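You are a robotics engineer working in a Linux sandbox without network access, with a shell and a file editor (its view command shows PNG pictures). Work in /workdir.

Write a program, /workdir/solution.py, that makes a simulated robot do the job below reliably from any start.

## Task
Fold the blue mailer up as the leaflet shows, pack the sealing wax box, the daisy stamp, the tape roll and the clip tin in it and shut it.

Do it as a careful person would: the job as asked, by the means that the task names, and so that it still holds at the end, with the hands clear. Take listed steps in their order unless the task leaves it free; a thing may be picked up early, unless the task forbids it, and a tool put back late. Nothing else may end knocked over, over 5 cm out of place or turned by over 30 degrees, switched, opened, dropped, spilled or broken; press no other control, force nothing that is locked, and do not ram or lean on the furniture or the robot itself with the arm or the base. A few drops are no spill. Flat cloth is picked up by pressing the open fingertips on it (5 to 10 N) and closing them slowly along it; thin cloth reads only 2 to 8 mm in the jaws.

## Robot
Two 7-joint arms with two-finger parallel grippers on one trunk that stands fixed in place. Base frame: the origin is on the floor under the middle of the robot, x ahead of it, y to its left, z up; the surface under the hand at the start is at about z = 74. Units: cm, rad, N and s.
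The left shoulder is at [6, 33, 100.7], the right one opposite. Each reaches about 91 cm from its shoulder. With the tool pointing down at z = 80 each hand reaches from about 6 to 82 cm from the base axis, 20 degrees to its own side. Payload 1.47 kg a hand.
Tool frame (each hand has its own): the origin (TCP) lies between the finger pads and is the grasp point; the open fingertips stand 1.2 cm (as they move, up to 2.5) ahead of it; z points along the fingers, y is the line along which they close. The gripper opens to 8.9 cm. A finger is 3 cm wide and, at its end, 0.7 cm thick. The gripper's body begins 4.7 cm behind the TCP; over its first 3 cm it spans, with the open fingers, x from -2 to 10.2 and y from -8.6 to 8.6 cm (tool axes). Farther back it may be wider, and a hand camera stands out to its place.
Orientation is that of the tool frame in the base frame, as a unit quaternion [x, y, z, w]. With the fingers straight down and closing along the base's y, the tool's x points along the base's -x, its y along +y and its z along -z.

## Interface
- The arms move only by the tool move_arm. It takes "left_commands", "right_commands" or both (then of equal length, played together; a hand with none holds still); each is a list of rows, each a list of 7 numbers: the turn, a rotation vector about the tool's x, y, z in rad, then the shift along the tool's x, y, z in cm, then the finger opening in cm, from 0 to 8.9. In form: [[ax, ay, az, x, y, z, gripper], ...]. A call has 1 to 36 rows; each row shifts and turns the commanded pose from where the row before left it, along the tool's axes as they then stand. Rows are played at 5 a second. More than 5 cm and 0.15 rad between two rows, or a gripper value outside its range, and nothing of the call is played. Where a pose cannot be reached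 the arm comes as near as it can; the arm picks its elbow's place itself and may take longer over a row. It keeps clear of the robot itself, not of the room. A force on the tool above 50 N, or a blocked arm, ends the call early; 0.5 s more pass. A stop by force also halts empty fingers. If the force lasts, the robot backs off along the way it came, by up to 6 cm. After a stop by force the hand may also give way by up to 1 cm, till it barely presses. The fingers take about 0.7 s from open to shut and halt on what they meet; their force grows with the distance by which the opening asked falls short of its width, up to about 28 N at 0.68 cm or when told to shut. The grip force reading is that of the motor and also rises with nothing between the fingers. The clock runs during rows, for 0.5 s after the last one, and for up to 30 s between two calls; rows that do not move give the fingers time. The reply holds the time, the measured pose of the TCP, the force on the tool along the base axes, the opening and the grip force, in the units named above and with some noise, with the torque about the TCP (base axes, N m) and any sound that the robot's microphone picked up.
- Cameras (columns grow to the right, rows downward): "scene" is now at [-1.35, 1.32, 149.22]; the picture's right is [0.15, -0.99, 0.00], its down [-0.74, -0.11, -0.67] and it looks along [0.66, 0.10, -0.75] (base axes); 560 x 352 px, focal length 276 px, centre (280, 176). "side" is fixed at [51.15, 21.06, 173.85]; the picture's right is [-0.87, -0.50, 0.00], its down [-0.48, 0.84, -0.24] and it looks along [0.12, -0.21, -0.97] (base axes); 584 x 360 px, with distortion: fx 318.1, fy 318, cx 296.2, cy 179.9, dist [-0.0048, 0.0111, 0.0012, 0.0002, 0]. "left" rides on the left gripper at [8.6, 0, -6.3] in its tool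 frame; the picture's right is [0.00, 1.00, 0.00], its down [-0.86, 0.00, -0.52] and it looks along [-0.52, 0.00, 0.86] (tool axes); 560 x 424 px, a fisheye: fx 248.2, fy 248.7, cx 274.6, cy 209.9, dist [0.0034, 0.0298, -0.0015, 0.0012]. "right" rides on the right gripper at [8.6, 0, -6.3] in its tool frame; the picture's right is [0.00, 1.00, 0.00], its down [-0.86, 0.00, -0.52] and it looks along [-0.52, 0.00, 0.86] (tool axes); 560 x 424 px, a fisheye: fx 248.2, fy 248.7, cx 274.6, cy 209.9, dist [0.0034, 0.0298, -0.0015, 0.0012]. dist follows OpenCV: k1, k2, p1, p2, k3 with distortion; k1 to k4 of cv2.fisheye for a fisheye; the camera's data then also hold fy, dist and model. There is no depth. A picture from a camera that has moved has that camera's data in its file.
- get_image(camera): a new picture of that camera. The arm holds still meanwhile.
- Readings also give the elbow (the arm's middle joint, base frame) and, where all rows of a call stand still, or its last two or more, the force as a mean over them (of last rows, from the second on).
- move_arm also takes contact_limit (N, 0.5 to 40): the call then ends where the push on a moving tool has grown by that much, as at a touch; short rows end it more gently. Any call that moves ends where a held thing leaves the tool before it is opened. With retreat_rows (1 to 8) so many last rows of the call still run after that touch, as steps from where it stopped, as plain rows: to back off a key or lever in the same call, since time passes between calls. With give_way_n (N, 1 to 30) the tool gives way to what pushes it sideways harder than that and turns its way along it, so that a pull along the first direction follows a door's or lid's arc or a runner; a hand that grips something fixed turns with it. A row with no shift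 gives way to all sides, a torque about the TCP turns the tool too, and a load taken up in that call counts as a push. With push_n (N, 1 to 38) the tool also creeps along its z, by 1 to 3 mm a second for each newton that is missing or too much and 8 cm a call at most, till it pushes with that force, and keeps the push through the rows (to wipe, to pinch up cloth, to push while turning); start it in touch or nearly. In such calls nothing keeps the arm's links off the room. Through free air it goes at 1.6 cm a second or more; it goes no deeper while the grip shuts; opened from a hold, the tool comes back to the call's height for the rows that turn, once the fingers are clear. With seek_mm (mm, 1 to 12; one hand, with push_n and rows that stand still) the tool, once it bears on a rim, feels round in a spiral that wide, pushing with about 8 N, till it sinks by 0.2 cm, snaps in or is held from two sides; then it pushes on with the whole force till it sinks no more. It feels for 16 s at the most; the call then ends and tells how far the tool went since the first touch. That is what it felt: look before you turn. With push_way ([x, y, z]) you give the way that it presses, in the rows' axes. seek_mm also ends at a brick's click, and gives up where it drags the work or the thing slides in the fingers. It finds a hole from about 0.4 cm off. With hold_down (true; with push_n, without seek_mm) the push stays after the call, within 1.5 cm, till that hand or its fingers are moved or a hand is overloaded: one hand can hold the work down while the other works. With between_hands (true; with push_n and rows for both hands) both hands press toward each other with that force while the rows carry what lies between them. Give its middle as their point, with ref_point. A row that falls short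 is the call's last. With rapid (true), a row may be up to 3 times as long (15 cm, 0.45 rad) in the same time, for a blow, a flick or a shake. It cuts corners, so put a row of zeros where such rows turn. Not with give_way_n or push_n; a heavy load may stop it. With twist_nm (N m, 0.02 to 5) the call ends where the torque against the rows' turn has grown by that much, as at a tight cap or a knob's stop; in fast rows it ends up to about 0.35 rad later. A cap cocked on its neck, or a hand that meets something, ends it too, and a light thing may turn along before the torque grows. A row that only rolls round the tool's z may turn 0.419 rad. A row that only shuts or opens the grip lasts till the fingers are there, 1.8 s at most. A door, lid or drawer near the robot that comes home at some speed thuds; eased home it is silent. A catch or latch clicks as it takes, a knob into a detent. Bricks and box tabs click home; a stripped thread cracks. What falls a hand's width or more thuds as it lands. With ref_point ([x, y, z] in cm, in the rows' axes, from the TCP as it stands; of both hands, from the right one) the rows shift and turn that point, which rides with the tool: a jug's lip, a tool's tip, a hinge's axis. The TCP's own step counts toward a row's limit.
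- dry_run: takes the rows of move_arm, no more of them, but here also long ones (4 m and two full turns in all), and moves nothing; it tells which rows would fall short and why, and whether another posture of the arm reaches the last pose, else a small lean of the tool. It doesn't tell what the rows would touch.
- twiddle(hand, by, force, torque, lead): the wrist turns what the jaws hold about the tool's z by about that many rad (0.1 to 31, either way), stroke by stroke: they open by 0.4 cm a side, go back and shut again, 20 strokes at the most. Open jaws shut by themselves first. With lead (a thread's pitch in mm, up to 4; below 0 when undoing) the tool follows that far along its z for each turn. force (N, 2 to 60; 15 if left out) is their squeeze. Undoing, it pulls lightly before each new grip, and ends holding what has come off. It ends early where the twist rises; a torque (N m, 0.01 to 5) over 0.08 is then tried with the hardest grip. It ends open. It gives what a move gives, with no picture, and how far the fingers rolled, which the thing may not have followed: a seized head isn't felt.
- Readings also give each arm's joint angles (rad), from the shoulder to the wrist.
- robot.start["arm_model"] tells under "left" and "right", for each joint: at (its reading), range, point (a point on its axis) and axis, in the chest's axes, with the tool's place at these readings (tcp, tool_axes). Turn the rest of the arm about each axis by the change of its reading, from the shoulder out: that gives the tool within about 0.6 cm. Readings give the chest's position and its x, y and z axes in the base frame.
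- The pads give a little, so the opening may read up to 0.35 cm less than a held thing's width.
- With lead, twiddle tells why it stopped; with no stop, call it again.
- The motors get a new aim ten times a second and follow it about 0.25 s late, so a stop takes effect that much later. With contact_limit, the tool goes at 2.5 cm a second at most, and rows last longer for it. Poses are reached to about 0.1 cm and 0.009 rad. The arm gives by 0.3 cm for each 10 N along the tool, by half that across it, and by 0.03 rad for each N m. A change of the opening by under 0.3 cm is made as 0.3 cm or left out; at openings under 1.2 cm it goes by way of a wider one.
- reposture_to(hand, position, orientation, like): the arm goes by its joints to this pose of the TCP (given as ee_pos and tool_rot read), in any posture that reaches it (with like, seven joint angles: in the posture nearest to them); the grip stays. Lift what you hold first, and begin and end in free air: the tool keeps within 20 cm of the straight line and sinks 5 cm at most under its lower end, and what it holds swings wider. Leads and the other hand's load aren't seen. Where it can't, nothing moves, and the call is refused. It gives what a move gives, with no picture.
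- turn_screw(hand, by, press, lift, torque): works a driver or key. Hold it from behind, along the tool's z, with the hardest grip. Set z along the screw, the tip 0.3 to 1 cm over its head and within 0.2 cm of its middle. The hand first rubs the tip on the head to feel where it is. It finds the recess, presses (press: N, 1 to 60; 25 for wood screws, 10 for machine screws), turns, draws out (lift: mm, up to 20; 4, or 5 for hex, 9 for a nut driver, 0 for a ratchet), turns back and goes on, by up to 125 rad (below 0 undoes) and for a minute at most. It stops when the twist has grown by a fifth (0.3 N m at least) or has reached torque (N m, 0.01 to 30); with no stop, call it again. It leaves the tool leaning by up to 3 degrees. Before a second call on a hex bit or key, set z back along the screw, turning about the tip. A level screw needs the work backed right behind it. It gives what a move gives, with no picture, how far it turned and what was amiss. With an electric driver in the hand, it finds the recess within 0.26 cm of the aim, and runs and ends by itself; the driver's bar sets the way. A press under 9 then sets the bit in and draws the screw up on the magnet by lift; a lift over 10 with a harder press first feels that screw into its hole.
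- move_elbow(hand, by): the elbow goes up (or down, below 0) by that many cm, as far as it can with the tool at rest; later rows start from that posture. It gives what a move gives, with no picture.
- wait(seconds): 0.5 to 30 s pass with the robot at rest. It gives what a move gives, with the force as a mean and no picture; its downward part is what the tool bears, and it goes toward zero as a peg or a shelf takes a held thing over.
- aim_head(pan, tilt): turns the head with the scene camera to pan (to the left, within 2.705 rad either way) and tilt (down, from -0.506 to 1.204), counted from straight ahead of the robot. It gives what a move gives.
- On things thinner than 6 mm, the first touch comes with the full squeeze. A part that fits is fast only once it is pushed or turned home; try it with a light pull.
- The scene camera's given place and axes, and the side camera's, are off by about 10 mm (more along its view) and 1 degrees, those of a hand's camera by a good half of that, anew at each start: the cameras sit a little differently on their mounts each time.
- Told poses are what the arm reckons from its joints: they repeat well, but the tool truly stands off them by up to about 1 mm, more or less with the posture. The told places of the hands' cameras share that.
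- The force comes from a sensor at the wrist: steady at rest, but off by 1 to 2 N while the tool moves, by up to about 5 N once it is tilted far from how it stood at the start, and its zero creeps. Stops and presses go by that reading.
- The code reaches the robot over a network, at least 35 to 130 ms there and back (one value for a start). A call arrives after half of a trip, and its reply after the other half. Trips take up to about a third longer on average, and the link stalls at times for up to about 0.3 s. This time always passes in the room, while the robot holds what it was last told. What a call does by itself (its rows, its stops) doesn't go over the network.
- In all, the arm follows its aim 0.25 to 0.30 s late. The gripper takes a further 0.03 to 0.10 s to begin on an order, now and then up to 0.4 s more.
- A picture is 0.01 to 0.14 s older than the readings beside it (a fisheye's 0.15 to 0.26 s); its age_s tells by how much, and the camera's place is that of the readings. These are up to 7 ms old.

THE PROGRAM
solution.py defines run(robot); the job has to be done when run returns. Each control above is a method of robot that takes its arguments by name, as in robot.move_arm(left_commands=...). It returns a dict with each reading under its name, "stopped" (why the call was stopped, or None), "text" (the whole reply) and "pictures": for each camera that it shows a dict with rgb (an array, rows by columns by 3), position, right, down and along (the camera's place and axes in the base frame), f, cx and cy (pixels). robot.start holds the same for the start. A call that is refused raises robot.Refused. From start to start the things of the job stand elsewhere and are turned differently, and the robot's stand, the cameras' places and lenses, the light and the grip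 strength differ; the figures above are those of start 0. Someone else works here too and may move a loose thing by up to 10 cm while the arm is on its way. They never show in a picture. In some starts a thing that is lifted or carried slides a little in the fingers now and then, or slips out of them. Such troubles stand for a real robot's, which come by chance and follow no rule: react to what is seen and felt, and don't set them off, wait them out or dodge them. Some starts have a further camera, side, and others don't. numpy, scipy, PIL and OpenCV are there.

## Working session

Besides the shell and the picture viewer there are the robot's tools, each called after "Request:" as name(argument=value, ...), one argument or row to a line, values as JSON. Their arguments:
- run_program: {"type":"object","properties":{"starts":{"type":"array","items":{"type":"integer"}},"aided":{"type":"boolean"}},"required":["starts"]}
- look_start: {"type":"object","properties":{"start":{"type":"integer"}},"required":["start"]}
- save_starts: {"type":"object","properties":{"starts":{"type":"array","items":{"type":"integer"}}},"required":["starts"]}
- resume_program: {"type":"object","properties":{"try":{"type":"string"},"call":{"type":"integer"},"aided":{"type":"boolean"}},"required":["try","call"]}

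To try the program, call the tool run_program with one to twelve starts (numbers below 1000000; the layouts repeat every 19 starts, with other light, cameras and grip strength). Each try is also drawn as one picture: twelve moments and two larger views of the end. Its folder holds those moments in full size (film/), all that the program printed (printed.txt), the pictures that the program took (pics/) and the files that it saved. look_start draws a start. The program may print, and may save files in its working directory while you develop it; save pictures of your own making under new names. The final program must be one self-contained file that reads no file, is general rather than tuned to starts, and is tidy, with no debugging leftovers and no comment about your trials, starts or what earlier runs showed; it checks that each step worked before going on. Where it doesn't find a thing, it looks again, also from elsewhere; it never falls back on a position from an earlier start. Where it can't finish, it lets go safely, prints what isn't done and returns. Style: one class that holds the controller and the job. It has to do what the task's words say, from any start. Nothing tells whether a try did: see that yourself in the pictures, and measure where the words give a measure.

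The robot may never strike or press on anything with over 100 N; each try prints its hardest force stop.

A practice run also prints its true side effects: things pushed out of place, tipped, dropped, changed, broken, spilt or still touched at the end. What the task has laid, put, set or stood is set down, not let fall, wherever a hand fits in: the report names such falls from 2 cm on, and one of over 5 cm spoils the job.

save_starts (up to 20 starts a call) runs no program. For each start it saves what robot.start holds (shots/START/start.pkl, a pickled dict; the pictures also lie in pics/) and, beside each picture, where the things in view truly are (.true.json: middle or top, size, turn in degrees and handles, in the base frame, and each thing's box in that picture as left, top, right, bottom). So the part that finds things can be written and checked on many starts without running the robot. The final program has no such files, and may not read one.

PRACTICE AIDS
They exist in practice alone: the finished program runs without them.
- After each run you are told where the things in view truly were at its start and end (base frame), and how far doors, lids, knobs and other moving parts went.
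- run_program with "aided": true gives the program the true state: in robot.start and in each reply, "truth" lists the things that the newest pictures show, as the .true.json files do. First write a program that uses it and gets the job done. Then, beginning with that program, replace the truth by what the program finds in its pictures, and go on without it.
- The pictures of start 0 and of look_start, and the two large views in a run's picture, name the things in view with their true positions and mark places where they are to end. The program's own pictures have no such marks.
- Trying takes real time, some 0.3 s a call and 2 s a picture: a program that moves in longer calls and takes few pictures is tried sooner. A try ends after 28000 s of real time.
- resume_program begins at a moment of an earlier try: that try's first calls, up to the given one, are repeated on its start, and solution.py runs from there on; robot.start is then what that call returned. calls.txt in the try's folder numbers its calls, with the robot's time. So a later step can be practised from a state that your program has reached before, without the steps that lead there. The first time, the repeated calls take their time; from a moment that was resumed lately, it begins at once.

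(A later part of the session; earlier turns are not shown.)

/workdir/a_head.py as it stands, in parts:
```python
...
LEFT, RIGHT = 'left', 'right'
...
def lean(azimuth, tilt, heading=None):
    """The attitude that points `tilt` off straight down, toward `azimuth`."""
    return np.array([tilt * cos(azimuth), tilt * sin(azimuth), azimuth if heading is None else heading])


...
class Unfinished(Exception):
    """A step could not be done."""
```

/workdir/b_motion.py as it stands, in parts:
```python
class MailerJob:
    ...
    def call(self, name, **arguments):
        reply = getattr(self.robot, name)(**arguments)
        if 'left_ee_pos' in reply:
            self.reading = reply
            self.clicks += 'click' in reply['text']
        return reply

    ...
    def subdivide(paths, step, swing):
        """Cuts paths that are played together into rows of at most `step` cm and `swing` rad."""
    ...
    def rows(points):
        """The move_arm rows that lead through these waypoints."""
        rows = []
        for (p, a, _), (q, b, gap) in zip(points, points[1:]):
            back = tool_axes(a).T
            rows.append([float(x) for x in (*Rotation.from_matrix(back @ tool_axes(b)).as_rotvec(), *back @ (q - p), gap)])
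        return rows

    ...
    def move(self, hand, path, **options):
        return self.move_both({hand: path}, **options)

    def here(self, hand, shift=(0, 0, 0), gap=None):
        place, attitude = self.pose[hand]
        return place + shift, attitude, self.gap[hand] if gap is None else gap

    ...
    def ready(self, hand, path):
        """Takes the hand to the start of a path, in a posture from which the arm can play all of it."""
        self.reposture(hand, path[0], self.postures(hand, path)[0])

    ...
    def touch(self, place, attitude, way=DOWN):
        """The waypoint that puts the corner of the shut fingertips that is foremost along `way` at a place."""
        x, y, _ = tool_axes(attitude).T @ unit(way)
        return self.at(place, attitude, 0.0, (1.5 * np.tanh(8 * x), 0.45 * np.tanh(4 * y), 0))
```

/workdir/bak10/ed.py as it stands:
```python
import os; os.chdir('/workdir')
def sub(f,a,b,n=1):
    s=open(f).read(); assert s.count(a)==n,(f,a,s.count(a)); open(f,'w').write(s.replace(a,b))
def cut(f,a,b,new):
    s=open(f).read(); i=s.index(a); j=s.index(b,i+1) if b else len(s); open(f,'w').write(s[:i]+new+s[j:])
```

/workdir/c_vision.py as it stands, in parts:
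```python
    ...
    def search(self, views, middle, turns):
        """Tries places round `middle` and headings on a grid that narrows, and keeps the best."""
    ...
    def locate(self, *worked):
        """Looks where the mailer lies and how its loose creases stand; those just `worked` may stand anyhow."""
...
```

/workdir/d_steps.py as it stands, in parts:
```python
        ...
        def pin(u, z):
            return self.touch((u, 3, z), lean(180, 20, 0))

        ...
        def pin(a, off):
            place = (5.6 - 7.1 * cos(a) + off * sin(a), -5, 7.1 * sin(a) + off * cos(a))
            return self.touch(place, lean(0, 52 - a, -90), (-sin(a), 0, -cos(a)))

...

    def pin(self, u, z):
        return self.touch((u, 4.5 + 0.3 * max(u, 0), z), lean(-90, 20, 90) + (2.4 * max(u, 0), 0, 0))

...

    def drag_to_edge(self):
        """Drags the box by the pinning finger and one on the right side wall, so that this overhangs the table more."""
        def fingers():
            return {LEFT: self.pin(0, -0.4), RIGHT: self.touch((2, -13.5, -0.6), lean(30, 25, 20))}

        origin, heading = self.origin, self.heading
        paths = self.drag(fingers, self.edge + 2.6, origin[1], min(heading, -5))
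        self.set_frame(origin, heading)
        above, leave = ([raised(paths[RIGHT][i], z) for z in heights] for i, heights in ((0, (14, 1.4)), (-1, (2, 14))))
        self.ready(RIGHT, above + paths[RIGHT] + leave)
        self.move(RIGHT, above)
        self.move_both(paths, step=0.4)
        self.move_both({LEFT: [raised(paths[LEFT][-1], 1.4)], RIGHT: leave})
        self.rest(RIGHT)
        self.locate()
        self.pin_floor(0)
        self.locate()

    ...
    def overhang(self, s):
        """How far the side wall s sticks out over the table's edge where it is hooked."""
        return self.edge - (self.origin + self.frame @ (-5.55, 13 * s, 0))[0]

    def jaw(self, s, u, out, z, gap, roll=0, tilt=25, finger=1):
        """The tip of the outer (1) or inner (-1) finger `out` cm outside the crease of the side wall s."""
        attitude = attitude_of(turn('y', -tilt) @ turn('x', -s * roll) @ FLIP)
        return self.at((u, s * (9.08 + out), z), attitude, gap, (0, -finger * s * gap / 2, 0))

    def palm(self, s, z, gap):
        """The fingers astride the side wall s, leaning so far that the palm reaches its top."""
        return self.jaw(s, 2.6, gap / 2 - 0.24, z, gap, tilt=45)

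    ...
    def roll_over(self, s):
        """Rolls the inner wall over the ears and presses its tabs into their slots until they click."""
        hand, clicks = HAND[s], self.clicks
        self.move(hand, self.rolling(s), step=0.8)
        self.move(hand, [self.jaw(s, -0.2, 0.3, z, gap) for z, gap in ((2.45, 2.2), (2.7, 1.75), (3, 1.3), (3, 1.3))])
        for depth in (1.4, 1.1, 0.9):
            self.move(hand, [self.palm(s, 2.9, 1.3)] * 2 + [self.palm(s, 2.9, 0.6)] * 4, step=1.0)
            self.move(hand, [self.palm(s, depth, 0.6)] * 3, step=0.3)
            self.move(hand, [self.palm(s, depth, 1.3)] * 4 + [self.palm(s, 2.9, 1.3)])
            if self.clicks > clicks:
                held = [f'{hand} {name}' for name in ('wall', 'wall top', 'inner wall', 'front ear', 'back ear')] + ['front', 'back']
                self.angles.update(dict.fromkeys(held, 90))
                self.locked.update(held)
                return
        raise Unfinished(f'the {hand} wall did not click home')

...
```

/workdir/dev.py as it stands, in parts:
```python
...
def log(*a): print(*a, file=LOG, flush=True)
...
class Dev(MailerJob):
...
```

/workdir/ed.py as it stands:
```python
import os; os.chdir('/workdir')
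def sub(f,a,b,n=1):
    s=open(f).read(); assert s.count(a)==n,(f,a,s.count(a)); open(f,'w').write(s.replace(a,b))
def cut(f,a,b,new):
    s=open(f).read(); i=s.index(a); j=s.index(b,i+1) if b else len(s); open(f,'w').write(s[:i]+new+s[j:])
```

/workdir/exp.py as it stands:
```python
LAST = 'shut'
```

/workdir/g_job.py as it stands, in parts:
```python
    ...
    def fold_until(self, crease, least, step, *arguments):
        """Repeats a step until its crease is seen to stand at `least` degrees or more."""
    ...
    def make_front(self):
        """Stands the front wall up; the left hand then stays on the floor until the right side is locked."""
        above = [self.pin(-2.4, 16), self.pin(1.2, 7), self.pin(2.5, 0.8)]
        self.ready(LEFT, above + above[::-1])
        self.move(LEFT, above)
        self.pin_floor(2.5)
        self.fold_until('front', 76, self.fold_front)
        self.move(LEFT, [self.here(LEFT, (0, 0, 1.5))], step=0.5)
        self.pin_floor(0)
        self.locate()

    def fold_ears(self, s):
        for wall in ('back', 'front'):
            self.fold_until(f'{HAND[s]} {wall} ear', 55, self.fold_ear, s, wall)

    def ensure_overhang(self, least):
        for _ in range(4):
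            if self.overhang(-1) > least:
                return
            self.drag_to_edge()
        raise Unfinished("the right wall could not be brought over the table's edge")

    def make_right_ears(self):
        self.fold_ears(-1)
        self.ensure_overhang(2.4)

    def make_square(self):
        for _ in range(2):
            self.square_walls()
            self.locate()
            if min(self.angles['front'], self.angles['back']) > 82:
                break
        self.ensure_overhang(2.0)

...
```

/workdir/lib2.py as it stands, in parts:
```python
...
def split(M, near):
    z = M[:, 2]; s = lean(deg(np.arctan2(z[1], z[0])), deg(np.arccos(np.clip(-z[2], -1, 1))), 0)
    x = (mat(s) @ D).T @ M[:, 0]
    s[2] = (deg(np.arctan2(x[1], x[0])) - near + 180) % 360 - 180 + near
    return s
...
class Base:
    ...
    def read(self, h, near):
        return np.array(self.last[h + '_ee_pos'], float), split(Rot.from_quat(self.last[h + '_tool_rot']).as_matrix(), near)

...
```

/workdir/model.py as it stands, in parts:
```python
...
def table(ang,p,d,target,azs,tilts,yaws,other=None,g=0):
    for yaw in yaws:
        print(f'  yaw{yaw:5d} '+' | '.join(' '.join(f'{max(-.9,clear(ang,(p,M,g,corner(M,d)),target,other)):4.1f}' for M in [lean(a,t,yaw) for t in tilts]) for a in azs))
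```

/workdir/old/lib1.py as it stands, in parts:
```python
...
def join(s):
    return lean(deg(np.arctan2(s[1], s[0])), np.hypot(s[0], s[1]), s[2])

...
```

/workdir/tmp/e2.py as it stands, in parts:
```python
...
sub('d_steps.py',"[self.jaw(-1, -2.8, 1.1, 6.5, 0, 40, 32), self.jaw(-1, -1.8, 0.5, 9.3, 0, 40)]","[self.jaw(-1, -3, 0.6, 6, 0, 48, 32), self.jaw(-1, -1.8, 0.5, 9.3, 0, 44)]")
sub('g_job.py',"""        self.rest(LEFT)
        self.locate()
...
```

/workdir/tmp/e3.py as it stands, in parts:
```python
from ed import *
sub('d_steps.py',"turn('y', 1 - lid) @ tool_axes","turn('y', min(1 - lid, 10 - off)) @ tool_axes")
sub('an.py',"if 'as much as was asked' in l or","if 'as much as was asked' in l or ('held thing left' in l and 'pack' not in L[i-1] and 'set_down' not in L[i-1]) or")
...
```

```bash
cd /workdir && cat > tmp/ro.py <<'EOF'
import sys,glob,re
for d in sorted(sum((glob.glob(f'/workdir/runs/{a}*') for a in sys.argv[1:]),[])):
    L=open(d+'/log.txt').read().split('\n'); st={}; out={'R':[],'L':[]}; side=None
    for l in L:
        if l.startswith('== make_right_side'): side='R'
        if l.startswith('== make_left_side'): side='L'
        if ' | ' in l and l.startswith('#'):
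            for k,v in re.findall(r'([A-Za-z][A-Za-z ]*?) (-?\d+)(?:,|$| <)',re.sub(r'.*y-?\d+ t\d+ ','',l)): st[k.strip()]=int(v)
        if 'roll_over:' in l:
            m=re.search(side+r'\[(.*?)\] F\[(.*?)\](?: g([\d.]+))?',l)
            if m:
                p=[float(x) for x in m[1].split()]; F=[float(x) for x in m[2].split()]
                if p[0]>2 and F[2]>6: out[side].append(f"z{p[2]} F{F[1]:.0f},{F[2]:.0f} g{m[3]} {st.get(side+'wall top')}/{st.get(side+'inner')} f{st.get('front')} b{st.get('back')}")
        if 'click' in l and side and '!!' in l: out[side].append('C')
    print(d.split('/')[-1][-11:],' | '.join(out['R']),'  ||L ',' | '.join(out['L']))
EOF
python3 tmp/ro.py 056 058
```

```text
056_start1 z2.4 F-5,18 g1.17 89/92 f92 b88 | C   ||L  z2.1 F-1,12 g0.65 88/92 f89 b88 | C
056_start19 z2.3 F-3,14 g0.82 88/92 f91 b88 | C   ||L  C | z2.1 F1,14 g0.68 88/93 f91 b88
056_start26 z2.6 F-5,23 g1.01 88/93 f89 b88 | C   ||L  C | z2.0 F0,15 g0.67 93/87 f86 b88
056_start27 z3.2 F-14,23 g1.45 78/103 f92 b89 | z2.6 F-7,17 g1.33 88/92 f92 b89 | C   ||L  C | z2.1 F1,11 g0.67 88/92 f92 b89
056_start30 z3.0 F-14,25 g1.4 87/93 f92 b89 | C   ||L  z2.1 F-1,12 g0.68 88/92 f88 b89 | C
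056_start32 z2.6 F-8,23 g1.2 88/92 f91 b89 | C   ||L  z2.0 F-2,11 g0.72 88/92 f89 b89 | C
056_start34 z3.4 F-15,24 g1.32 74/107 f91 b88 | z2.6 F-10,20 g1.04 88/92 f87 b88 | C   ||L  C | z2.0 F-2,14 g0.69 96/85 f87 b88
056_start37 z2.4 F-3,14 g1.04 88/93 f91 b88 | C   ||L  C | z2.0 F-2,13 g0.68 95/86 f91 b88
056_start47 z3.1 F-13,27 g1.51 71/109 f92 b87 | z2.7 F-11,22 g1.32 88/93 f88 b87 | C   ||L  C | z2.0 F0,14 g0.67 96/84 f88 b87
056_start5 z3.1 F-8,21 g0.97 69/111 f90 b87 | z2.0 F-1,9 g0.92 87/93 f84 b87 | C   ||L  C | z2.1 F-3,11 g0.68 88/92 f85 b87
056_start54 z2.9 F-10,21 g1.35 88/92 f92 b87 | C   ||L  z2.1 F1,14 g0.69 88/92 f90 b87 | C
056_start6 z2.6 F-8,20 g1.09 87/93 f89 b89 | C   ||L  z2.1 F-3,12 g0.67 86/94 f84 b89 | z2.1 F-2,16 g0.67 87/94 f84 b89 | z2.0 F-2,19 g0.67 88/93 f84 b89 | C
058_start21 z2.4 F-7,17 g0.81 89/91 f92 b89 | C   ||L  z2.0 F-2,13 g0.65 88/92 f92 b89 | C
058_start22 z2.3 F-4,13 g0.87 72/105 f92 b89 | C   ||L  C | z2.1 F-2,12 g0.65 89/91 f92 b89
058_start23 z2.7 F-9,20 g0.96 72/104 f92 b88 | C   ||L  z2.1 F-1,13 g0.68 88/92 f92 b88 | C
058_start29 C | z2.1 F-6,13 g0.67 95/86 f92 b89   ||L  z2.1 F-4,12 g0.64 88/92 f92 b89 | C
058_start31 z2.2 F-3,13 g0.87 72/105 f92 b90 | z2.2 F-9,18 g0.87 72/106 f92 b89 | z2.2 F-8,20 g0.87 72/106 f92 b89   ||L  
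058_start33 z2.5 F-5,13 g0.79 88/93 f92 b89 | C   ||L  z2.1 F-1,12 g0.65 88/92 f92 b89 | C
058_start34    ||L  
058_start36 z2.3 F-5,15 g0.99 72/104 f92 b90 | z2.1 F-5,15 g0.87 89/91 f92 b90 | C   ||L  z2.2 F-3,12 g0.81 74/104 f92 b90 | z2.1 F-2,14 g0.71 89/92 f92 b90 | C
058_start37 z2.6 F-4,14 g0.88 88/93 f92 b90 | C   ||L  z2.2 F-2,13 g0.68 88/92 f92 b90 | C
058_start38 z2.5 F-8,17 g0.96 72/106 f92 b88 | C   ||L  z2.1 F-0,12 g0.68 88/92 f92 b88 | C
058_start66 z2.3 F-3,12 g0.87 72/104 f92 b90 | z2.1 F-7,16 g0.84 72/107 f92 b90 | C   ||L  z2.1 F-2,13 g0.67 88/92 f92 b90 | C
058_start73 z2.6 F-4,19 g0.77 88/92 f92 b88 | C   ||L  z2.1 F-0,12 g0.67 88/92 f92 b88 | C
```

```bash
cd /workdir && sed -n '/^== make_back/,/^== make_front/p' runs/058_start34/log.txt | cut -c1-200 | grep -v ready; for d in runs/058_*; do echo -n "$(basename $d | cut -c5-) "; grep -E "locate.*(back:|front:)" $d/log.txt | head -3 | sed -E 's/.*locate (\[[^]]*\]).*/\1/' | tr '\n' ' '; grep -m1 -A3 "fold_front: " $d/log.txt | grep -E "fold_front: .*front 1" | tail -1 | sed -E 's/.*(R\[[^|]*)\|.*(front 1[0-9]*).*/\1 \2/'; done
```

```text
== make_back after call 44
#47 slide: L[1.7 15.5 1.1] F[0.0 -0.1 0.2] R[11.9 -7.9 1.7] F[-0.3 0.0 -0.1] | [6.6 3.8 0.1] y22 t0 
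#48 slide: L[1.7 15.6 0.4] F[-2.7 -1.2 8.4] R[11.9 -7.8 1.0] F[-1.9 -2.2 4.7] | [6.7 3.9 0.1] y22 t0 
#49 slide: L[0.4 12.8 11.9] F[-0.2 -0.1 -0.2] R[-0.0 -12.8 12.6] F[-0.4 -0.3 0.1] | [2.1 0.5 0.1] y8 t0 
#55 locate [56.9 26.5 -4.3] err [-0.1 0.0 -0.3] [0.99]  t=101
#58 slide: L[0.2 12.4 1.1] F[-0.0 0.2 0.3] R[2.1 -12.9 1.7] F[-0.2 0.1 -0.2] | [1.1 -0.2 0.1] y5 t0 
#59 slide: L[0.2 12.5 0.4] F[-2.7 -0.8 8.6] R[2.1 -12.9 1.0] F[-2.3 -2.8 6.9] | [1.1 -0.1 0.1] y5 t0 
#60 slide: L[0.3 12.7 12.0] F[-0.3 -0.0 -0.2] R[-0.0 -12.8 12.6] F[-0.3 0.3 -0.3] | [0.5 -0.0 0.1] y2 t0 
#66 locate [56.4 26.8 -7.0] err [-0.1 0.0 -0.0] [0.98]  t=122
#69 crease_back: L[7.7 3.1 1.3] F[0.3 0.0 0.5] R[-15.2 -6.2 -2.6] F[-0.3 0.3 -0.3] | [0.1 -0.0 0.1] y0 t0 
#70 crease_back: L[7.9 3.1 0.7] F[-3.4 -0.6 11.6] R[-11.1 -6.3 -2.7] F[-0.6 0.2 0.0] | [0.3 0.0 0.1] y0 t0 
#71 crease_back: R[-17.2 -12.0 10.4] F[-0.4 -0.0 -0.1] | [1.7 -0.1 3.7] y1 t40 back 40
#72 crease_back: R[-17.2 -13.8 13.1] F[-0.5 -0.4 0.1] | [1.7 -0.1 3.7] y1 t40 
#73 crease_back: L[2.7 3.0 18.6] F[0.1 0.0 0.6] | [1.7 -0.1 3.7] y1 t40 
#78 fold_back: L[1.7 -5.0 6.1] F[0.1 0.0 0.3] R[17.7 -19.1 11.3] F[0.1 0.0 0.5] | [1.7 -0.1 3.7] y1 t40 
#79 fold_back: L[-1.2 -5.0 0.7] F[1.3 0.5 11.0] | [0.4 -0.2 0.1] y1 t0 back 37
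#80 fold_back: R[17.7 -10.5 5.2] F[-0.3 -0.0 0.2] | [0.4 -0.2 0.1] y1 t0 
#81 fold_back: R[2.6 -4.8 2.8] F[6.1 0.3 14.9] | [-0.2 0.4 0.1] y5 t0 Rback ear -30, lid -30, back 152
#82 wait:  | [-0.3 0.4 0.1] y5 t0 Rback ear -50, lid -38, back 157
#83 fold_back: R[12.3 -20.1 5.8] F[-0.1 -0.1 0.0] | [-0.3 0.4 0.1] y5 t0 back 88, Rback ear -25, lid -17
#84 fold_back: L[-1.3 -5.0 12.4] F[-0.3 -0.3 -0.2] R[5.1 -27.0 19.8] F[-0.1 0.1 0.1] | [-0.3 0.4 0.1] y5 t0 
#90 locate [56.1 27.2 -2.0] err [-0.1 0.0 0.0] [0.97] back:88/88 t=182
== make_front after call 90
start21 [51.7 23.7 -7.7] [51.9 23.6 -8.1] [51.8 23.6 -6.7] R[-3.0 -4.7 1.3] F[-9.0 -8.2 16.6]  front 155
start22 [51.6 24.1 -7.2] [51.7 24.1 -7.1] [51.5 24.1 -4.9] R[-2.9 -4.7 1.3] F[-7.2 -7.0 13.9]  front 154
start23 [51.6 22.6 -5.7] [51.9 22.6 -6.3] [51.5 22.5 -6.0] R[-3.0 -4.6 1.3] F[-7.3 -8.3 15.6]  front 155
start29 [51.6 27.2 -7.2] [51.9 27.1 -7.3] [51.6 27.1 -6.1] R[-2.9 -4.8 1.5] F[-8.3 -8.3 15.3]  front 153
start31 [51.4 21.6 -6.8] [51.7 21.6 -7.0] [51.4 21.5 -6.5] R[-2.9 -4.6 1.2] F[-7.3 -7.5 14.9]  front 156
start33 [51.3 30.2 -7.3] [51.6 30.1 -7.5] [51.3 30.2 -6.3] R[-3.1 -4.7 1.5] F[-7.5 -8.8 15.6]  front 152
start34 [56.1 27.2 -2.0] [56.5 27.3 -2.2] R[-2.9 -4.7 1.3] F[-8.0 -5.3 14.7]  front 154
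start36 [51.3 25.4 0.3] [51.6 25.3 0.3] [50.3 25.3 -3.3] R[-2.9 -4.8 1.3] F[-8.4 -7.8 15.3]  front 155
start37 [51.8 28.5 -5.7] [51.9 28.4 -5.9] [50.4 28.5 -5.0] R[-3.0 -4.7 1.4] F[-7.7 -8.3 15.8]  front 153
start38 [51.4 23.8 -7.6] [51.6 23.8 -7.6] [51.4 23.7 -7.2] R[-2.9 -4.8 1.3] F[-8.0 -7.9 15.8]  front 155
start66 [51.6 20.6 -7.4] [51.8 20.5 -7.2] [51.7 20.5 -5.3] R[-3.0 -4.5 1.2] F[-8.7 -7.1 13.5]  front 156
start73 [51.1 21.1 -5.4] [51.3 21.0 -5.9] [51.2 21.0 -4.0] R[-3.0 -4.6 1.2] F[-7.7 -7.1 14.7]  front 156
```

```bash
cd /workdir && cat > tmp/e4.py <<'EOF'
from ed import *
cut('d_steps.py','    def pin(self, u, z):\n        return self.touch((u, 4.5','    def drag_to_edge','''    def pin(self, u, z, tilt=0):
        """The left fingertips over the floor, pointing `tilt` toward the back wall."""
        return self.touch((u, 4.5 + 0.3 * max(u, 0), z), lean(-90, 20, 90) + (tilt, 0, 0))

    def pin_floor(self, u=0, tilt=0):
        """The left hand, which is on or just above the floor, takes a fresh stand and presses it on to the table."""
        lift = self.here(LEFT, (0, 0, max(0, self.pin(u, 0.7)[0][2] - self.pose[LEFT][0][2])))
        self.move(LEFT, [lift, self.pin(u, 0.8, tilt), self.pin(u, 0.1, tilt)] + [self.pin(u - 0.5, -0.8, tilt)] * 2, step=0.6)

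''')
sub('d_steps.py',"self.pin_floor(0)","self.pin_floor()")
sub('d_steps.py',"self.edge + 2.6, origin[1], min(heading, -5))","self.edge + 2.9, origin[1], min(heading, -6.5))")
sub('d_steps.py',"""[self.palm(s, 2.9, 0.6)] * 4, step=1.0)
""","""[self.palm(s, 2.9, 0.6)] * 4, step=1.0)
            if hand == RIGHT:
                self.pin_floor()
""")
sub('d_steps.py','''        """Rolls the inner wall over the ears and presses its tabs into their slots until they click."""
''','''        """Rolls the inner wall over the ears and presses its tabs into their slots until they click.

        The finger that pins the floor lets up before each press, so that the wall can settle flat between the jaws."""
''')
cut('g_job.py',"        above = [self.pin(-2.4, 16)","    def fold_ears","""        above = [self.pin(-2.4, 16), self.pin(1.6, 7, 6), self.pin(2.8, 0.8, 10)]
        self.ready(LEFT, above + above[::-1])
        self.move(LEFT, above)
        self.pin_floor(2.8, 10)
        self.move(LEFT, [self.pin(2.3, -0.8, 3)], swing=0.05)
        self.fold_until('front', 76, self.fold_front)
        self.pin_floor()
        self.locate()

""")
cut('g_job.py',"    def ensure_overhang","    def make_square",'''    def ensure_overhang(self, least):
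        """Sees to it that the right side is turned toward its arm and its wall overhangs the table by `least` cm."""
        for heading in (-3.5, -3, 0, 5):
            if self.overhang(-1) > least and self.heading < heading:
                return
            self.drag_to_edge()
        raise Unfinished("the right wall could not be brought over the table's edge")

    def make_right_ears(self):
        self.ensure_overhang(1.5)
        self.fold_ears(-1)
        self.ensure_overhang(2.4)

''')
EOF
PYTHONPATH=. python3 tmp/e4.py && echo "LAST = 'make_right_side'" > exp.py && ./mk 058_start34 make_front
```

```text
runs/058_start34 == make_front after call 90
```

Request:
resume_program(
  try="058_start34",
  call=90,
  aided=true,
)

```text
start 34: the program ran to its end; ended at 334 s after 76 calls; force stops 0; side effects: mailer right side is still touched; mailer right inner is still touched; picture: runs/059_start34/film.png
truly, at the start (base frame, cm): blue mailer middle [62.1, 28.7, 74.1], turned -80.0 degrees; sealing wax box middle [77.6, -8.6, 75.4], turned -24.0 degrees; blue mailer inside top [62.5, 28.8, 74.2], turned -80.0 degrees; daisy stamp middle [64.9, -12.5, 75.5], turned -117.0 degrees; tape roll middle [67.7, -5.0, 75.4], turned -110.0 degrees; clip tin middle [75.3, -16.3, 75.4], turned -95.0 degrees; blue mailer front wall middle [53.8, 27.2, 74.1], turned to 0.0 degrees (shut 90.0, open 0.0); blue mailer right front ear middle [56.0, 16.1, 74.1], turned to -0.0 degrees (shut 90.0, open 0.0); blue mailer left front ear middle [51.9, 38.4, 74.1], turned to -0.0 degrees (shut 90.0, open 0.0); blue mailer right outer wall middle [64.3, 17.0, 74.1], turned to -0.0 degrees (shut 90.0, open 0.0); gift tray middle [72.0, -10.8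, 74.6], turned -110.0 degrees; blue mailer right wall top middle [64.8, 14.0, 74.1], turned to 0.0 degrees (shut 90.0, open 0.0); blue mailer right inner wall middle [65.4, 11.0, 74.1], turned to 0.0 degrees (shut 90.0, open 0.0); blue mailer left outer wall middle [59.9, 40.5, 74.1], turned to -0.0 degrees (shut 90.0, open 0.0)
truly, at the end (base frame, cm): blue mailer middle [56.9, 27.3, 74.2], turned -95.0 degrees; sealing wax box middle [77.6, -8.6, 75.4], turned -24.0 degrees; blue mailer inside top [57.3, 27.3, 74.3], turned -95.0 degrees; daisy stamp middle [64.9, -12.5, 75.5], turned -117.0 degrees; tape roll middle [67.7, -5.0, 75.4], turned -110.0 degrees; clip tin middle [75.3, -16.3, 75.4], turned -95.0 degrees; blue mailer right front ear middle [53.1, 18.7, 76.7], turned to 89.5 degrees (shut 90.0, open 0.0); blue mailer right wall top middle [56.2, 18.4, 79.8], turned to 95.6 degrees (shut 90.0, open 0.0); blue mailer right outer wall middle [56.2, 18.2, 77.0], turned to 89.6 degrees (shut 90.0, open 0.0); blue mailer right inner wall middle [56.2, 18.7, 77.0], turned to 84.9 degrees (shut 90.0, open 0.0); blue mailer right back ear middle [59.3, 18.2, 76.8], turned to 89.5 degrees (shut 90.0, open 0.0); blue mailer front wall middle [51.4, 27.7, 77.0], turned to 91.1 degrees (shut 90.0, open 0.0); blue mailer right lid wing middle [62.5, 16.4, 85.4], turned to 1.3 degrees (shut 90.0, open 0.0); blue mailer back wall middle [62.5, 26.8, 77.0], turned to 89.2 degrees (shut 90.0, open 0.0); blue mailer lid middle [63.4, 26.7, 85.3], turned to -7.7 degrees (shut 90.0, open 0.0); blue mailer tuck flap middle [64.5, 26.6, 93.2], turned to 1.4 degrees (shut 90.0, open 0.0)
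truly, parts that move: blue mailer front wall turns from 90 (shut) to 0 (open) degrees: 0 at the start, 0 to 156.5 on the way, 91.1 at the end; blue mailer right front ear turns from 90 (shut) to 0 (open) degrees: -0 at the start, -55.2 to 160.9 on the way, 89.5 at the end; blue mailer left front ear turns from 90 (shut) to 0 (open) degrees: -0 at the start, -55.2 to -0 on the way, -27.8 at the end; blue mailer right outer wall turns from 90 (shut) to 0 (open) degrees: -0 at the start, -0 to 90.4 on the way, 89.6 at the end; blue mailer right wall top turns from 90 (shut) to 0 (open) degrees: 0 at the start, 0 to 102.8 on the way, 95.6 at the end; blue mailer right inner wall turns from 90 (shut) to 0 (open) degrees: 0 at the start, 0 to 107.4 on the way, 84.9 at the end; blue mailer left outer wall turns from 90 (shut) to 0 (open) degrees: -0 at the start, -0 to 0.6 on the way, 0.1 at the end; blue mailer left inner wall turns from 90 (shut) to 0 (open) degrees: 0 at the start, 0 to 0 on the way, -0 at the end
The mailer is folded, packed and shut.
```

```bash
cd /workdir && cut -c1-200 runs/059_start34/log.txt | sed 's/; the commanded pose.*//' | grep -v "square_walls\|wait"; ./mk 058_start31 make_right_side
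```

```text
== make_front after call 90
#91 make_front ready l [-0.0 0.1 -0.1 2.0 0.4 1.1 1.2] off 0.0 cost [0.0 0.0 0.0 0.0 0.0 0.0 0.0 0.1 0.1] 
#92 make_front: L[3.1 4.0 1.3] F[0.1 -0.4 0.1] | [0.1 -0.0 0.1] y-0 t0 back 83, Lback ear -31
#93 pin_floor: L[3.1 4.0 0.6] F[0.8 -0.1 12.5] | [0.2 -0.0 0.1] y-0 t0 
#94 make_front: L[3.1 4.0 0.7] F[0.5 -0.4 13.8] | [0.2 -0.1 0.1] y-1 t0 back 80, Lback ear -27, lid -34
#95 fold_front ready r [0.8 0.5 0.2 2.0 -1.4 0.4 1.7] off 0.0 cost [0.0 0.0 0.0 0.0 0.0 0.0 0.0 0.4 0.4] 
#96 fold_front: R[-3.0 -4.8 1.4] F[-9.3 -7.6 14.0] | [0.4 -0.1 0.1] y-1 t0 Rfront ear -34, front 153, Lback ear -24, Lfront ear -34, lid -28
#98 fold_front: R[-12.2 -9.8 11.2] F[-0.6 -0.1 0.0] | [0.4 -0.0 0.1] y-1 t0 front 91, Lfront ear -28, Rfront ear -28
#102 locate [56.4 27.2 -2.8] err [-0.1 -0.0 0.2] [0.94] front:93/91 t=212
#103 pin_floor: L[0.1 3.2 0.6] F[1.1 -0.8 13.4] | [-0.0 0.0 0.1] y-0 t0 lid -20
#106 locate [56.4 27.2 -2.6] err [-0.0 -0.0 0.4] [0.97]  t=216
== make_right_ears after call 106
#107 drag_to_edge ready r [0.8 0.6 -0.1 1.6 -0.2 0.6 0.6] off 0.0 cost [0.0 0.0 0.0 0.0 0.0 0.0 0.0 0.2 0.2] 
#108 drag_to_edge: R[3.2 -12.9 1.5] F[-0.5 -0.3 -0.2] | [0.0 0.0 0.1] y-0 t0 Rback ear -23
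#109 drag_to_edge: L[-0.2 3.2 0.6] F[0.9 0.7 7.6] R[1.9 -13.0 0.9] F[4.1 -0.0 7.9] | [-0.3 0.0 0.1] y-2 t0 
#110 drag_to_edge: L[-0.5 3.1 1.5] F[0.1 -0.1 -0.1] R[1.3 -13.2 13.9] F[-0.2 -0.1 -0.1] | [-0.5 -0.1 0.1] y-2 t0 
#114 locate [55.8 27.2 -5.6] err [-0.1 0.1 -0.6] [0.95]  t=228
#115 pin_floor: L[0.0 3.3 0.6] F[0.9 -0.6 13.6] | [0.1 -0.0 0.1] y1 t0 
#118 locate [55.9 27.1 -5.5] err [-0.0 0.0 -0.5] [0.96]  t=232
#119 fold_ear ready r [0.5 1.4 -0.7 0.5 1.5 1.5 0.4] off 0.1 cost [0.0 0.0 1.6 0.0 0.4 0.0 0.0 0.4 0.4] 
#120 fold_ear: R[2.8 -5.9 1.3] F[-0.6 -0.3 0.1] | [0.1 -0.0 0.1] y1 t0 Rback ear 156, back 84
#122 fold_ear: R[2.0 -13.2 18.4] F[0.0 -0.2 -0.2] | [0.1 -0.0 0.1] y1 t0 back 82, Rback ear 89
#126 locate [55.8 27.2 -5.5] err [-0.1 0.1 -0.5] [0.96] Rback ear:88/89 t=250
#127 fold_ear ready r [0.9 0.3 0.0 2.0 0.0 0.4 1.0] off 0.0 cost [0.0 0.0 0.0 0.0 0.0 0.0 0.0 0.2 0.2] 
#128 fold_ear: R[-2.7 -6.1 1.8] F[-0.0 -0.7 0.3] | [0.2 0.0 0.1] y0 t0 Rfront ear 161, front 84
#130 fold_ear: R[-1.9 -12.9 18.4] F[0.0 -0.5 -0.5] | [0.2 0.0 0.1] y0 t0 Rfront ear 92
#134 locate [55.9 27.2 -5.1] err [-0.0 0.0 -0.1] [0.96] Rfront ear:87/92 t=268
== make_square after call 134
#147 locate [55.9 27.2 -4.9] err [-0.0 -0.0 0.1] [0.98]  t=294
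== make_right_side after call 147
#148 ready_for_side ready r [0.0 0.8 1.2 1.9 -1.6 1.3 2.0] off 0.1 cost [0.0 0.4 0.4 0.0 0.0 0.0 0.0 0.4 0.2] 
#149 raise_right_side: R[-8.1 -13.3 -2.9] F[-0.7 -0.3 -0.3] | [0.0 0.0 0.1] y-0 t0 
#150 raise_right_side: R[-5.6 -13.3 -2.9] F[-0.5 -0.3 0.0] | [0.0 0.0 0.1] y-0 t0 
#151 raise_right_side: R[-5.0 -10.0 3.3] F[-0.4 -1.1 0.4] | [0.3 0.1 0.1] y2 t0 back 90, Router 86
#152 raise_right_side: R[-1.8 -9.7 9.4] F[0.0 -1.2 -0.3] | [0.3 0.1 0.1] y2 t0 Rinner 2, Rwall top 3, Router 88
#153 roll_over: R[-0.2 -8.2 2.2] F[-0.5 0.4 1.0] g2.72 | [0.3 0.1 0.1] y2 t0 Rinner 53, Rwall top 103, Router 90, Rback ear 91
#154 roll_over: R[-0.1 -8.8 3.2] F[-0.6 0.2 0.0] g1.27 | [0.3 -0.0 0.1] y2 t0 Rwall top 80, Rfront ear 90, Rinner 91, Rback ear 90
   !! stopped in row 4 (right hand): the held thing left the tool
#155 roll_over: L[0.1 3.3 0.6] F[2.0 0.8 15.2] R[-0.1 -8.8 3.2] F[0.0 -0.4 1.2] g1.27 | [0.3 -0.0 0.1] y2 t0 Rwall top 82, Rinner 88
#156 roll_over: R[2.6 -8.9 3.0] F[-3.9 -3.5 2.0] g0.76 | [0.4 -0.0 0.1] y3 t0 Rwall top 73, Rinner 107
#157 pin_floor: L[-0.0 3.1 0.6] F[-0.3 -0.8 15.8] | [0.9 0.1 0.1] y-0 t0 
#158 roll_over: R[2.4 -8.8 2.1] F[0.1 -2.6 2.9] g0.64 | [0.9 0.1 0.1] y-0 t0 Rinner 86, Rwall top 95
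   !! heard: click, click / stopped in row 7 (right hand): the held thing left the tool
#159 roll_over: L[-0.0 3.2 0.6] F[-1.8 0.4 16.5] R[2.5 -8.7 2.1] F[-4.4 -5.7 12.3] g0.64 | [0.9 0.2 0.1] y-0 t0 
#160 roll_over: R[2.7 -8.8 2.9] F[-0.8 -0.5 -0.9] g1.32 | [0.9 0.2 0.1] y-0 t0 
#161 grip_side: R[-0.2 -8.8 2.6] F[-2.6 -1.3 1.6] g0.64 | [0.9 0.2 0.1] y-0 t0 
#162 make_right_side: L[-4.4 2.8 18.7] F[0.2 0.6 0.1] | [1.0 0.2 0.1] y-0 t0 
#166 locate [57.0 27.5 -4.3] err [0.1 0.2 0.7] [0.91] lid:-8/-8 t=334
END {'left lid wing': 0.0, 'lid': -7.7, 'right lid wing': 1.3, 'tuck': 1.4} 334.1
runs/058_start31 == make_right_side after call 132
```

Request:
resume_program(
  try="058_start31",
  call=132,
  aided=true,
)

```text
start 31: the program ran to its end; ended at 314 s after 21 calls; force stops 1, the hardest at 50 N; side effects: mailer right side is still touched; mailer right inner is still touched; picture: runs/060_start31/film.png
truly, at the start (base frame, cm): blue mailer middle [59.0, 17.5, 74.1], turned -72.0 degrees; sealing wax box middle [56.3, -18.9, 75.4], turned 168.0 degrees; blue mailer inside top [59.4, 17.7, 74.2], turned -72.0 degrees; daisy stamp middle [67.8, -12.3, 75.5], turned 75.0 degrees; tape roll middle [66.7, -20.3, 75.4], turned 82.0 degrees; clip tin middle [56.9, -10.9, 75.4], turned 97.0 degrees; blue mailer front wall middle [51.0, 14.9, 74.1], turned to 0.0 degrees (shut 90.0, open 0.0); blue mailer left front ear middle [47.6, 25.7, 74.1], turned to -0.0 degrees (shut 90.0, open 0.0); blue mailer right front ear middle [54.6, 4.2, 74.1], turned to -0.0 degrees (shut 90.0, open 0.0); blue mailer left outer wall middle [55.3, 28.9, 74.1], turned to -0.0 degrees (shut 90.0, open 0.0); gift tray middle [61.3, -15.5, 74.6], turned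 82.0 degrees; blue mailer left wall top middle [54.3, 31.8, 74.1], turned to 0.0 degrees (shut 90.0, open 0.0); blue mailer right outer wall middle [62.7, 6.2, 74.1], turned to -0.0 degrees (shut 90.0, open 0.0); blue mailer left inner wall middle [53.4, 34.7, 74.1], turned to 0.0 degrees (shut 90.0, open 0.0); blue mailer right wall top middle [63.7, 3.3, 74.1], turned to 0.0 degrees (shut 90.0, open 0.0); blue mailer back wall middle [67.0, 20.2, 74.1], turned to -0.0 degrees (shut 90.0, open 0.0)
truly, at the end (base frame, cm): blue mailer middle [52.2, 21.6, 74.1], turned -95.0 degrees; sealing wax box middle [56.3, -18.9, 75.4], turned 168.0 degrees; blue mailer inside top [52.6, 21.5, 74.2], turned -95.0 degrees; daisy stamp middle [67.8, -12.3, 75.5], turned 75.0 degrees; tape roll middle [66.7, -20.3, 75.4], turned 82.0 degrees; clip tin middle [56.9, -10.9, 75.4], turned 97.0 degrees; blue mailer right wall top middle [51.4, 12.7, 79.8], turned to 89.0 degrees (shut 90.0, open 0.0); blue mailer right front ear middle [48.3, 13.0, 76.7], turned to 89.5 degrees (shut 90.0, open 0.0); blue mailer right inner wall middle [51.4, 13.0, 77.0], turned to 91.5 degrees (shut 90.0, open 0.0); blue mailer right outer wall middle [51.4, 12.5, 77.0], turned to 89.7 degrees (shut 90.0, open 0.0); blue mailer right back ear middle [54.6, 12.4, 76.8], turned to 89.5 degrees (shut 90.0, open 0.0); blue mailer front wall middle [46.7, 22.1, 76.9], turned to 91.3 degrees (shut 90.0, open 0.0); blue mailer right lid wing middle [57.7, 10.6, 85.4], turned to 1.2 degrees (shut 90.0, open 0.0); blue mailer back wall middle [57.9, 21.0, 77.0], turned to 88.8 degrees (shut 90.0, open 0.0); blue mailer lid middle [58.7, 20.9, 85.2], turned to -7.2 degrees (shut 90.0, open 0.0); blue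 mailer tuck flap middle [59.8, 20.8, 93.2], turned to 1.4 degrees (shut 90.0, open 0.0)
truly, parts that move: blue mailer front wall turns from 90 (shut) to 0 (open) degrees: 0 at the start, 0 to 160.1 on the way, 91.3 at the end; blue mailer left front ear turns from 90 (shut) to 0 (open) degrees: -0 at the start, -68.2 to -0 on the way, -36.3 at the end; blue mailer right front ear turns from 90 (shut) to 0 (open) degrees: -0 at the start, -68.2 to 162.7 on the way, 89.5 at the end; blue mailer left outer wall turns from 90 (shut) to 0 (open) degrees: -0 at the start, -0 to 0.6 on the way, 0.2 at the end; blue mailer left wall top turns from 90 (shut) to 0 (open) degrees: 0 at the start, 0 to 0.2 on the way, 0.1 at the end; blue mailer right outer wall turns from 90 (shut) to 0 (open) degrees: -0 at the start, -0 to 90.4 on the way, 89.7 at the end; blue mailer left inner wall turns from 90 (shut) to 0 (open) degrees: 0 at the start, 0 to 0 on the way, -0 at the end; blue mailer right wall top turns from 90 (shut) to 0 (open) degrees: 0 at the start, 0 to 102.4 on the way, 89 at the end
The mailer is folded, packed and shut.
```

```bash
cd /workdir && cut -c1-200 runs/060_start31/log.txt | sed 's/; the commanded pose.*//' | tail -n +7
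```

```text
#138 roll_over: R[-0.3 -8.0 2.2] F[1.2 0.8 0.4] g2.63 | [0.1 -0.2 0.0] y2 t0 Rinner 51, Rwall top 102, Router 90, Rback ear 91
   !! stopped in row 15 (right hand): the held thing left the tool
#139 roll_over: L[0.2 3.3 0.6] F[-1.5 1.1 18.4] R[-0.3 -8.0 2.2] F[-0.3 -0.1 0.2] g2.63 | [0.1 -0.2 0.0] y2 t0 
#140 roll_over: R[-0.1 -8.7 3.1] F[1.4 0.3 2.3] g1.29 | [0.1 -0.2 0.0] y2 t0 Rwall top 83, Rinner 86, Rfront ear 90, Rback ear 90
   !! stopped in row 4 (left hand): the force on the tool passed its limit at 50 N (the readings are from after the stop)
#141 roll_over: L[0.2 3.3 0.6] F[-0.8 0.5 2.0] R[-0.2 -8.8 2.8] F[0.7 -0.0 -0.1] g1.32 | [0.1 -0.2 0.0] y1 t0 
   !! stopped in row 9 (right hand): the held thing left the tool
#142 roll_over: L[0.2 3.3 0.6] F[1.1 2.5 15.1] R[-0.2 -8.8 3.0] F[1.0 -0.1 -0.4] g1.32 | [0.1 -0.2 0.0] y1 t0 
#143 roll_over: R[2.5 -8.8 3.0] F[-0.9 -0.7 3.5] g0.92 | [0.2 -0.2 0.0] y2 t0 Rwall top 72, Rinner 104
#144 pin_floor: L[0.1 3.1 0.6] F[0.1 -0.4 15.8] | [0.6 -0.0 0.0] y0 t0 Rwall top 83, Rinner 97, back 89
#145 roll_over: R[2.6 -8.9 2.1] F[1.6 0.1 1.8] g0.67 | [0.6 -0.0 0.0] y0 t0 Rinner 92, Rwall top 88
   !! heard: click, click / stopped in row 5 (right hand): the held thing left the tool
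#146 roll_over: L[0.1 3.2 0.6] F[-0.3 -0.4 17.2] R[2.6 -8.8 2.0] F[-0.7 -2.8 10.8] g0.64 | [0.6 -0.0 0.0] y0 t0 
#147 roll_over: R[2.6 -8.8 2.9] F[1.4 0.8 0.9] g1.23 | [0.6 -0.0 0.0] y0 t0 
#148 grip_side: R[-0.2 -8.8 2.6] F[1.8 0.6 2.1] g0.64 | [0.6 -0.0 0.0] y0 t0 
#149 make_right_side: L[-4.5 2.7 18.6] F[-0.0 0.1 0.4] | [0.6 0.1 0.0] y0 t0 tuck flap 1
#153 locate [52.5 21.6 -4.6] err [0.3 0.0 0.4] [0.89] lid:-7/-7 t=314
END {'left lid wing': 0.0, 'lid': -7.2, 'right lid wing': 1.2, 'tuck': 1.4} 313.9
```

```bash
cd /workdir && cat > exp.py <<'EOF'
LAST = 'make_right_side'
def make_right_side(self):
    s = -1; self.pose[R] = self.jaw(s, -0.2, 0.3, 3, 1.3)[:2]; self.gap[R] = 1.3; self.resting = set()
    log(self.reading['text'])
    r = self.call('move_arm', right_commands=self.rows(self.subdivide([[self.here(R)] + [self.palm(s, 2.9, 1.3)] * 2 + [self.palm(s, 2.9, 0.6)] * 4], 1.0, 0.14)[0]))
    log(r['text'])
Dev.make_right_side = make_right_side
EOF
./mk 058_start31 make_right_side
```

```text
runs/058_start31 == make_right_side after call 132
```

Request:
resume_program(
  try="060_start31",
  call=140,
  aided=true,
)

```text
start 31: the program ran to its end; ended at 294 s after 1 calls; force stops 1, the hardest at 50 N; side effects: mailer is still touched; mailer right side is still touched; mailer right inner is still touched; picture: runs/061_start31/film.png
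truly, at the start (base frame, cm): blue mailer middle [59.0, 17.5, 74.1], turned -72.0 degrees; sealing wax box middle [56.3, -18.9, 75.4], turned 168.0 degrees; blue mailer inside top [59.4, 17.7, 74.2], turned -72.0 degrees; daisy stamp middle [67.8, -12.3, 75.5], turned 75.0 degrees; tape roll middle [66.7, -20.3, 75.4], turned 82.0 degrees; clip tin middle [56.9, -10.9, 75.4], turned 97.0 degrees; blue mailer front wall middle [51.0, 14.9, 74.1], turned to 0.0 degrees (shut 90.0, open 0.0); blue mailer left front ear middle [47.6, 25.7, 74.1], turned to -0.0 degrees (shut 90.0, open 0.0); blue mailer right front ear middle [54.6, 4.2, 74.1], turned to -0.0 degrees (shut 90.0, open 0.0); blue mailer left outer wall middle [55.3, 28.9, 74.1], turned to -0.0 degrees (shut 90.0, open 0.0); gift tray middle [61.3, -15.5, 74.6], turned 82.0 degrees; blue mailer left wall top middle [54.3, 31.8, 74.1], turned to 0.0 degrees (shut 90.0, open 0.0); blue mailer right outer wall middle [62.7, 6.2, 74.1], turned to -0.0 degrees (shut 90.0, open 0.0); blue mailer left inner wall middle [53.4, 34.7, 74.1], turned to 0.0 degrees (shut 90.0, open 0.0); blue mailer right wall top middle [63.7, 3.3, 74.1], turned to 0.0 degrees (shut 90.0, open 0.0); blue mailer back wall middle [67.0, 20.2, 74.1], turned to -0.0 degrees (shut 90.0, open 0.0)
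truly, at the end (base frame, cm): blue mailer middle [53.8, 21.3, 74.1], turned -95.0 degrees; sealing wax box middle [56.3, -18.9, 75.4], turned 168.0 degrees; blue mailer inside top [54.2, 21.2, 74.2], turned -95.0 degrees; daisy stamp middle [67.8, -12.3, 75.5], turned 75.0 degrees; tape roll middle [66.7, -20.3, 75.4], turned 82.0 degrees; clip tin middle [56.9, -10.9, 75.4], turned 97.0 degrees; blue mailer right wall top middle [53.0, 12.4, 79.9], turned to 73.7 degrees (shut 90.0, open 0.0); blue mailer right inner wall middle [53.0, 12.7, 77.1], turned to 106.6 degrees (shut 90.0, open 0.0); blue mailer right outer wall middle [53.0, 12.2, 77.0], turned to 89.8 degrees (shut 90.0, open 0.0); blue mailer right front ear middle [49.9, 12.7, 76.7], turned to 89.5 degrees (shut 90.0, open 0.0); blue mailer right back ear middle [56.2, 12.1, 76.9], turned to 89.5 degrees (shut 90.0, open 0.0); blue mailer front wall middle [48.3, 21.8, 76.9], turned to 91.3 degrees (shut 90.0, open 0.0); blue mailer left front ear middle [47.9, 32.7, 76.8], turned to -36.1 degrees (shut 90.0, open 0.0); blue mailer left outer wall middle [54.9, 33.2, 74.1], turned to 0.0 degrees (shut 90.0, open 0.0); blue mailer back wall middle [59.5, 20.7, 77.0], turned to 87.8 degrees (shut 90.0, open 0.0); blue mailer right lid wing middle [59.6, 10.3, 85.4], turned to 1.2 degrees (shut 90.0, open 0.0)
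truly, parts that move: blue mailer front wall turns from 90 (shut) to 0 (open) degrees: 0 at the start, 0 to 91.8 on the way, 91.3 at the end; blue mailer left front ear turns from 90 (shut) to 0 (open) degrees: -0 at the start, -36.3 to -0 on the way, -36.1 at the end; blue mailer right front ear turns from 90 (shut) to 0 (open) degrees: -0 at the start, -0 to 92.9 on the way, 89.5 at the end; blue mailer left outer wall turns from 90 (shut) to 0 (open) degrees: -0 at the start, -0 to 0.6 on the way, 0 at the end; blue mailer left wall top turns from 90 (shut) to 0 (open) degrees: 0 at the start, 0 to 0.1 on the way, 0.1 at the end; blue mailer right outer wall turns from 90 (shut) to 0 (open) degrees: -0 at the start, -0 to 90.4 on the way, 89.8 at the end; blue mailer left inner wall turns from 90 (shut) to 0 (open) degrees: 0 at the start, 0 to 0 on the way, 0 at the end; blue mailer right wall top turns from 90 (shut) to 0 (open) degrees: 0 at the start, 0 to 102.4 on the way, 73.7 at the end
The mailer is folded, packed and shut.
```

```bash
cd /workdir && grep -v "^truth\|chest\|head pan" runs/061_start31/log.txt | cut -c1-200
```

```text
== make_right_side after call 132
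clock: 290.7
left_ee_pos: [52.21, 25.7, 77.01]
left_tool_rot: [0.739, 0.652, -0.124, 0.117]
left_wrist_force: [-1.1, 0.4, 2.0]
left_moment: [-0.02, 0.02, 0.0]
left_finger_gap: 0.0
left_gripper_force: 21.7
left_joint angles: [-0.059, 0.36, 0.11, 2.222, 0.52, 0.644, 1.058]
left_elbow: [21.2, 33.3, 126.3]
right_ee_pos: [49.62, 13.03, 79.44]
right_tool_rot: [0.975, -0.045, 0.219, 0.008]
right_wrist_force: [1.4, 0.2, 2.3]
right_moment: [-0.01, 0.11, -0.04]
right_finger_gap: 1.29
right_gripper_force: 1.2
right_joint angles: [0.654, 0.661, 0.283, 1.726, -0.888, 0.702, 1.627]
right_elbow: [22.5, -18.49, 120.68]
right joints allow a turn about the tool's z of: [2.618, -4.712]
stops so far: 1, the hardest at 50 N
stopped in row 4 (left hand): the force on the tool passed its limit at 50 N (the readings are from after the stop); the commanded pose is now the measured one
#133 make_right_side: R[2.7 -9.0 3.0] F[0.3 -0.3 4.8] g0.64 | [2.2 -0.1 0.0] y0 t0 Rwall top 74, Rinner 107, Router 90, Rfront ear 90, back 88
clock: 293.8
left_ee_pos: [52.19, 25.7, 77.01]
left_tool_rot: [0.739, 0.652, -0.123, 0.117]
left_wrist_force: [-0.7, 0.9, 2.9]
left_mean force: [-1.13, 0.51, 3.49]
left_moment: [-0.01, -0.04, 0.01]
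left_finger_gap: 0.0
left_gripper_force: 22.1
left_joint angles: [-0.059, 0.36, 0.11, 2.224, 0.52, 0.642, 1.058]
left_elbow: [21.2, 33.3, 126.3]
right_ee_pos: [51.71, 12.58, 78.8]
right_tool_rot: [0.922, -0.043, 0.385, 0.018]
right_wrist_force: [0.3, -0.3, 4.8]
right_mean force: [-0.1, 0.05, 4.64]
right_moment: [-0.08, 0.25, -0.26]
right_finger_gap: 0.64
right_gripper_force: 22.4
right_joint angles: [0.888, 0.684, 0.049, 1.759, -1.332, 0.703, 2.094]
right_elbow: [20.0, -15.3, 120.12]
right joints allow a turn about the tool's z of: [2.443, -5.061]
stops so far: 1, the hardest at 50 N
END {'left lid wing': 0.0, 'lid': -7.0, 'right lid wing': 1.2, 'tuck': 4.5} 293.8
```

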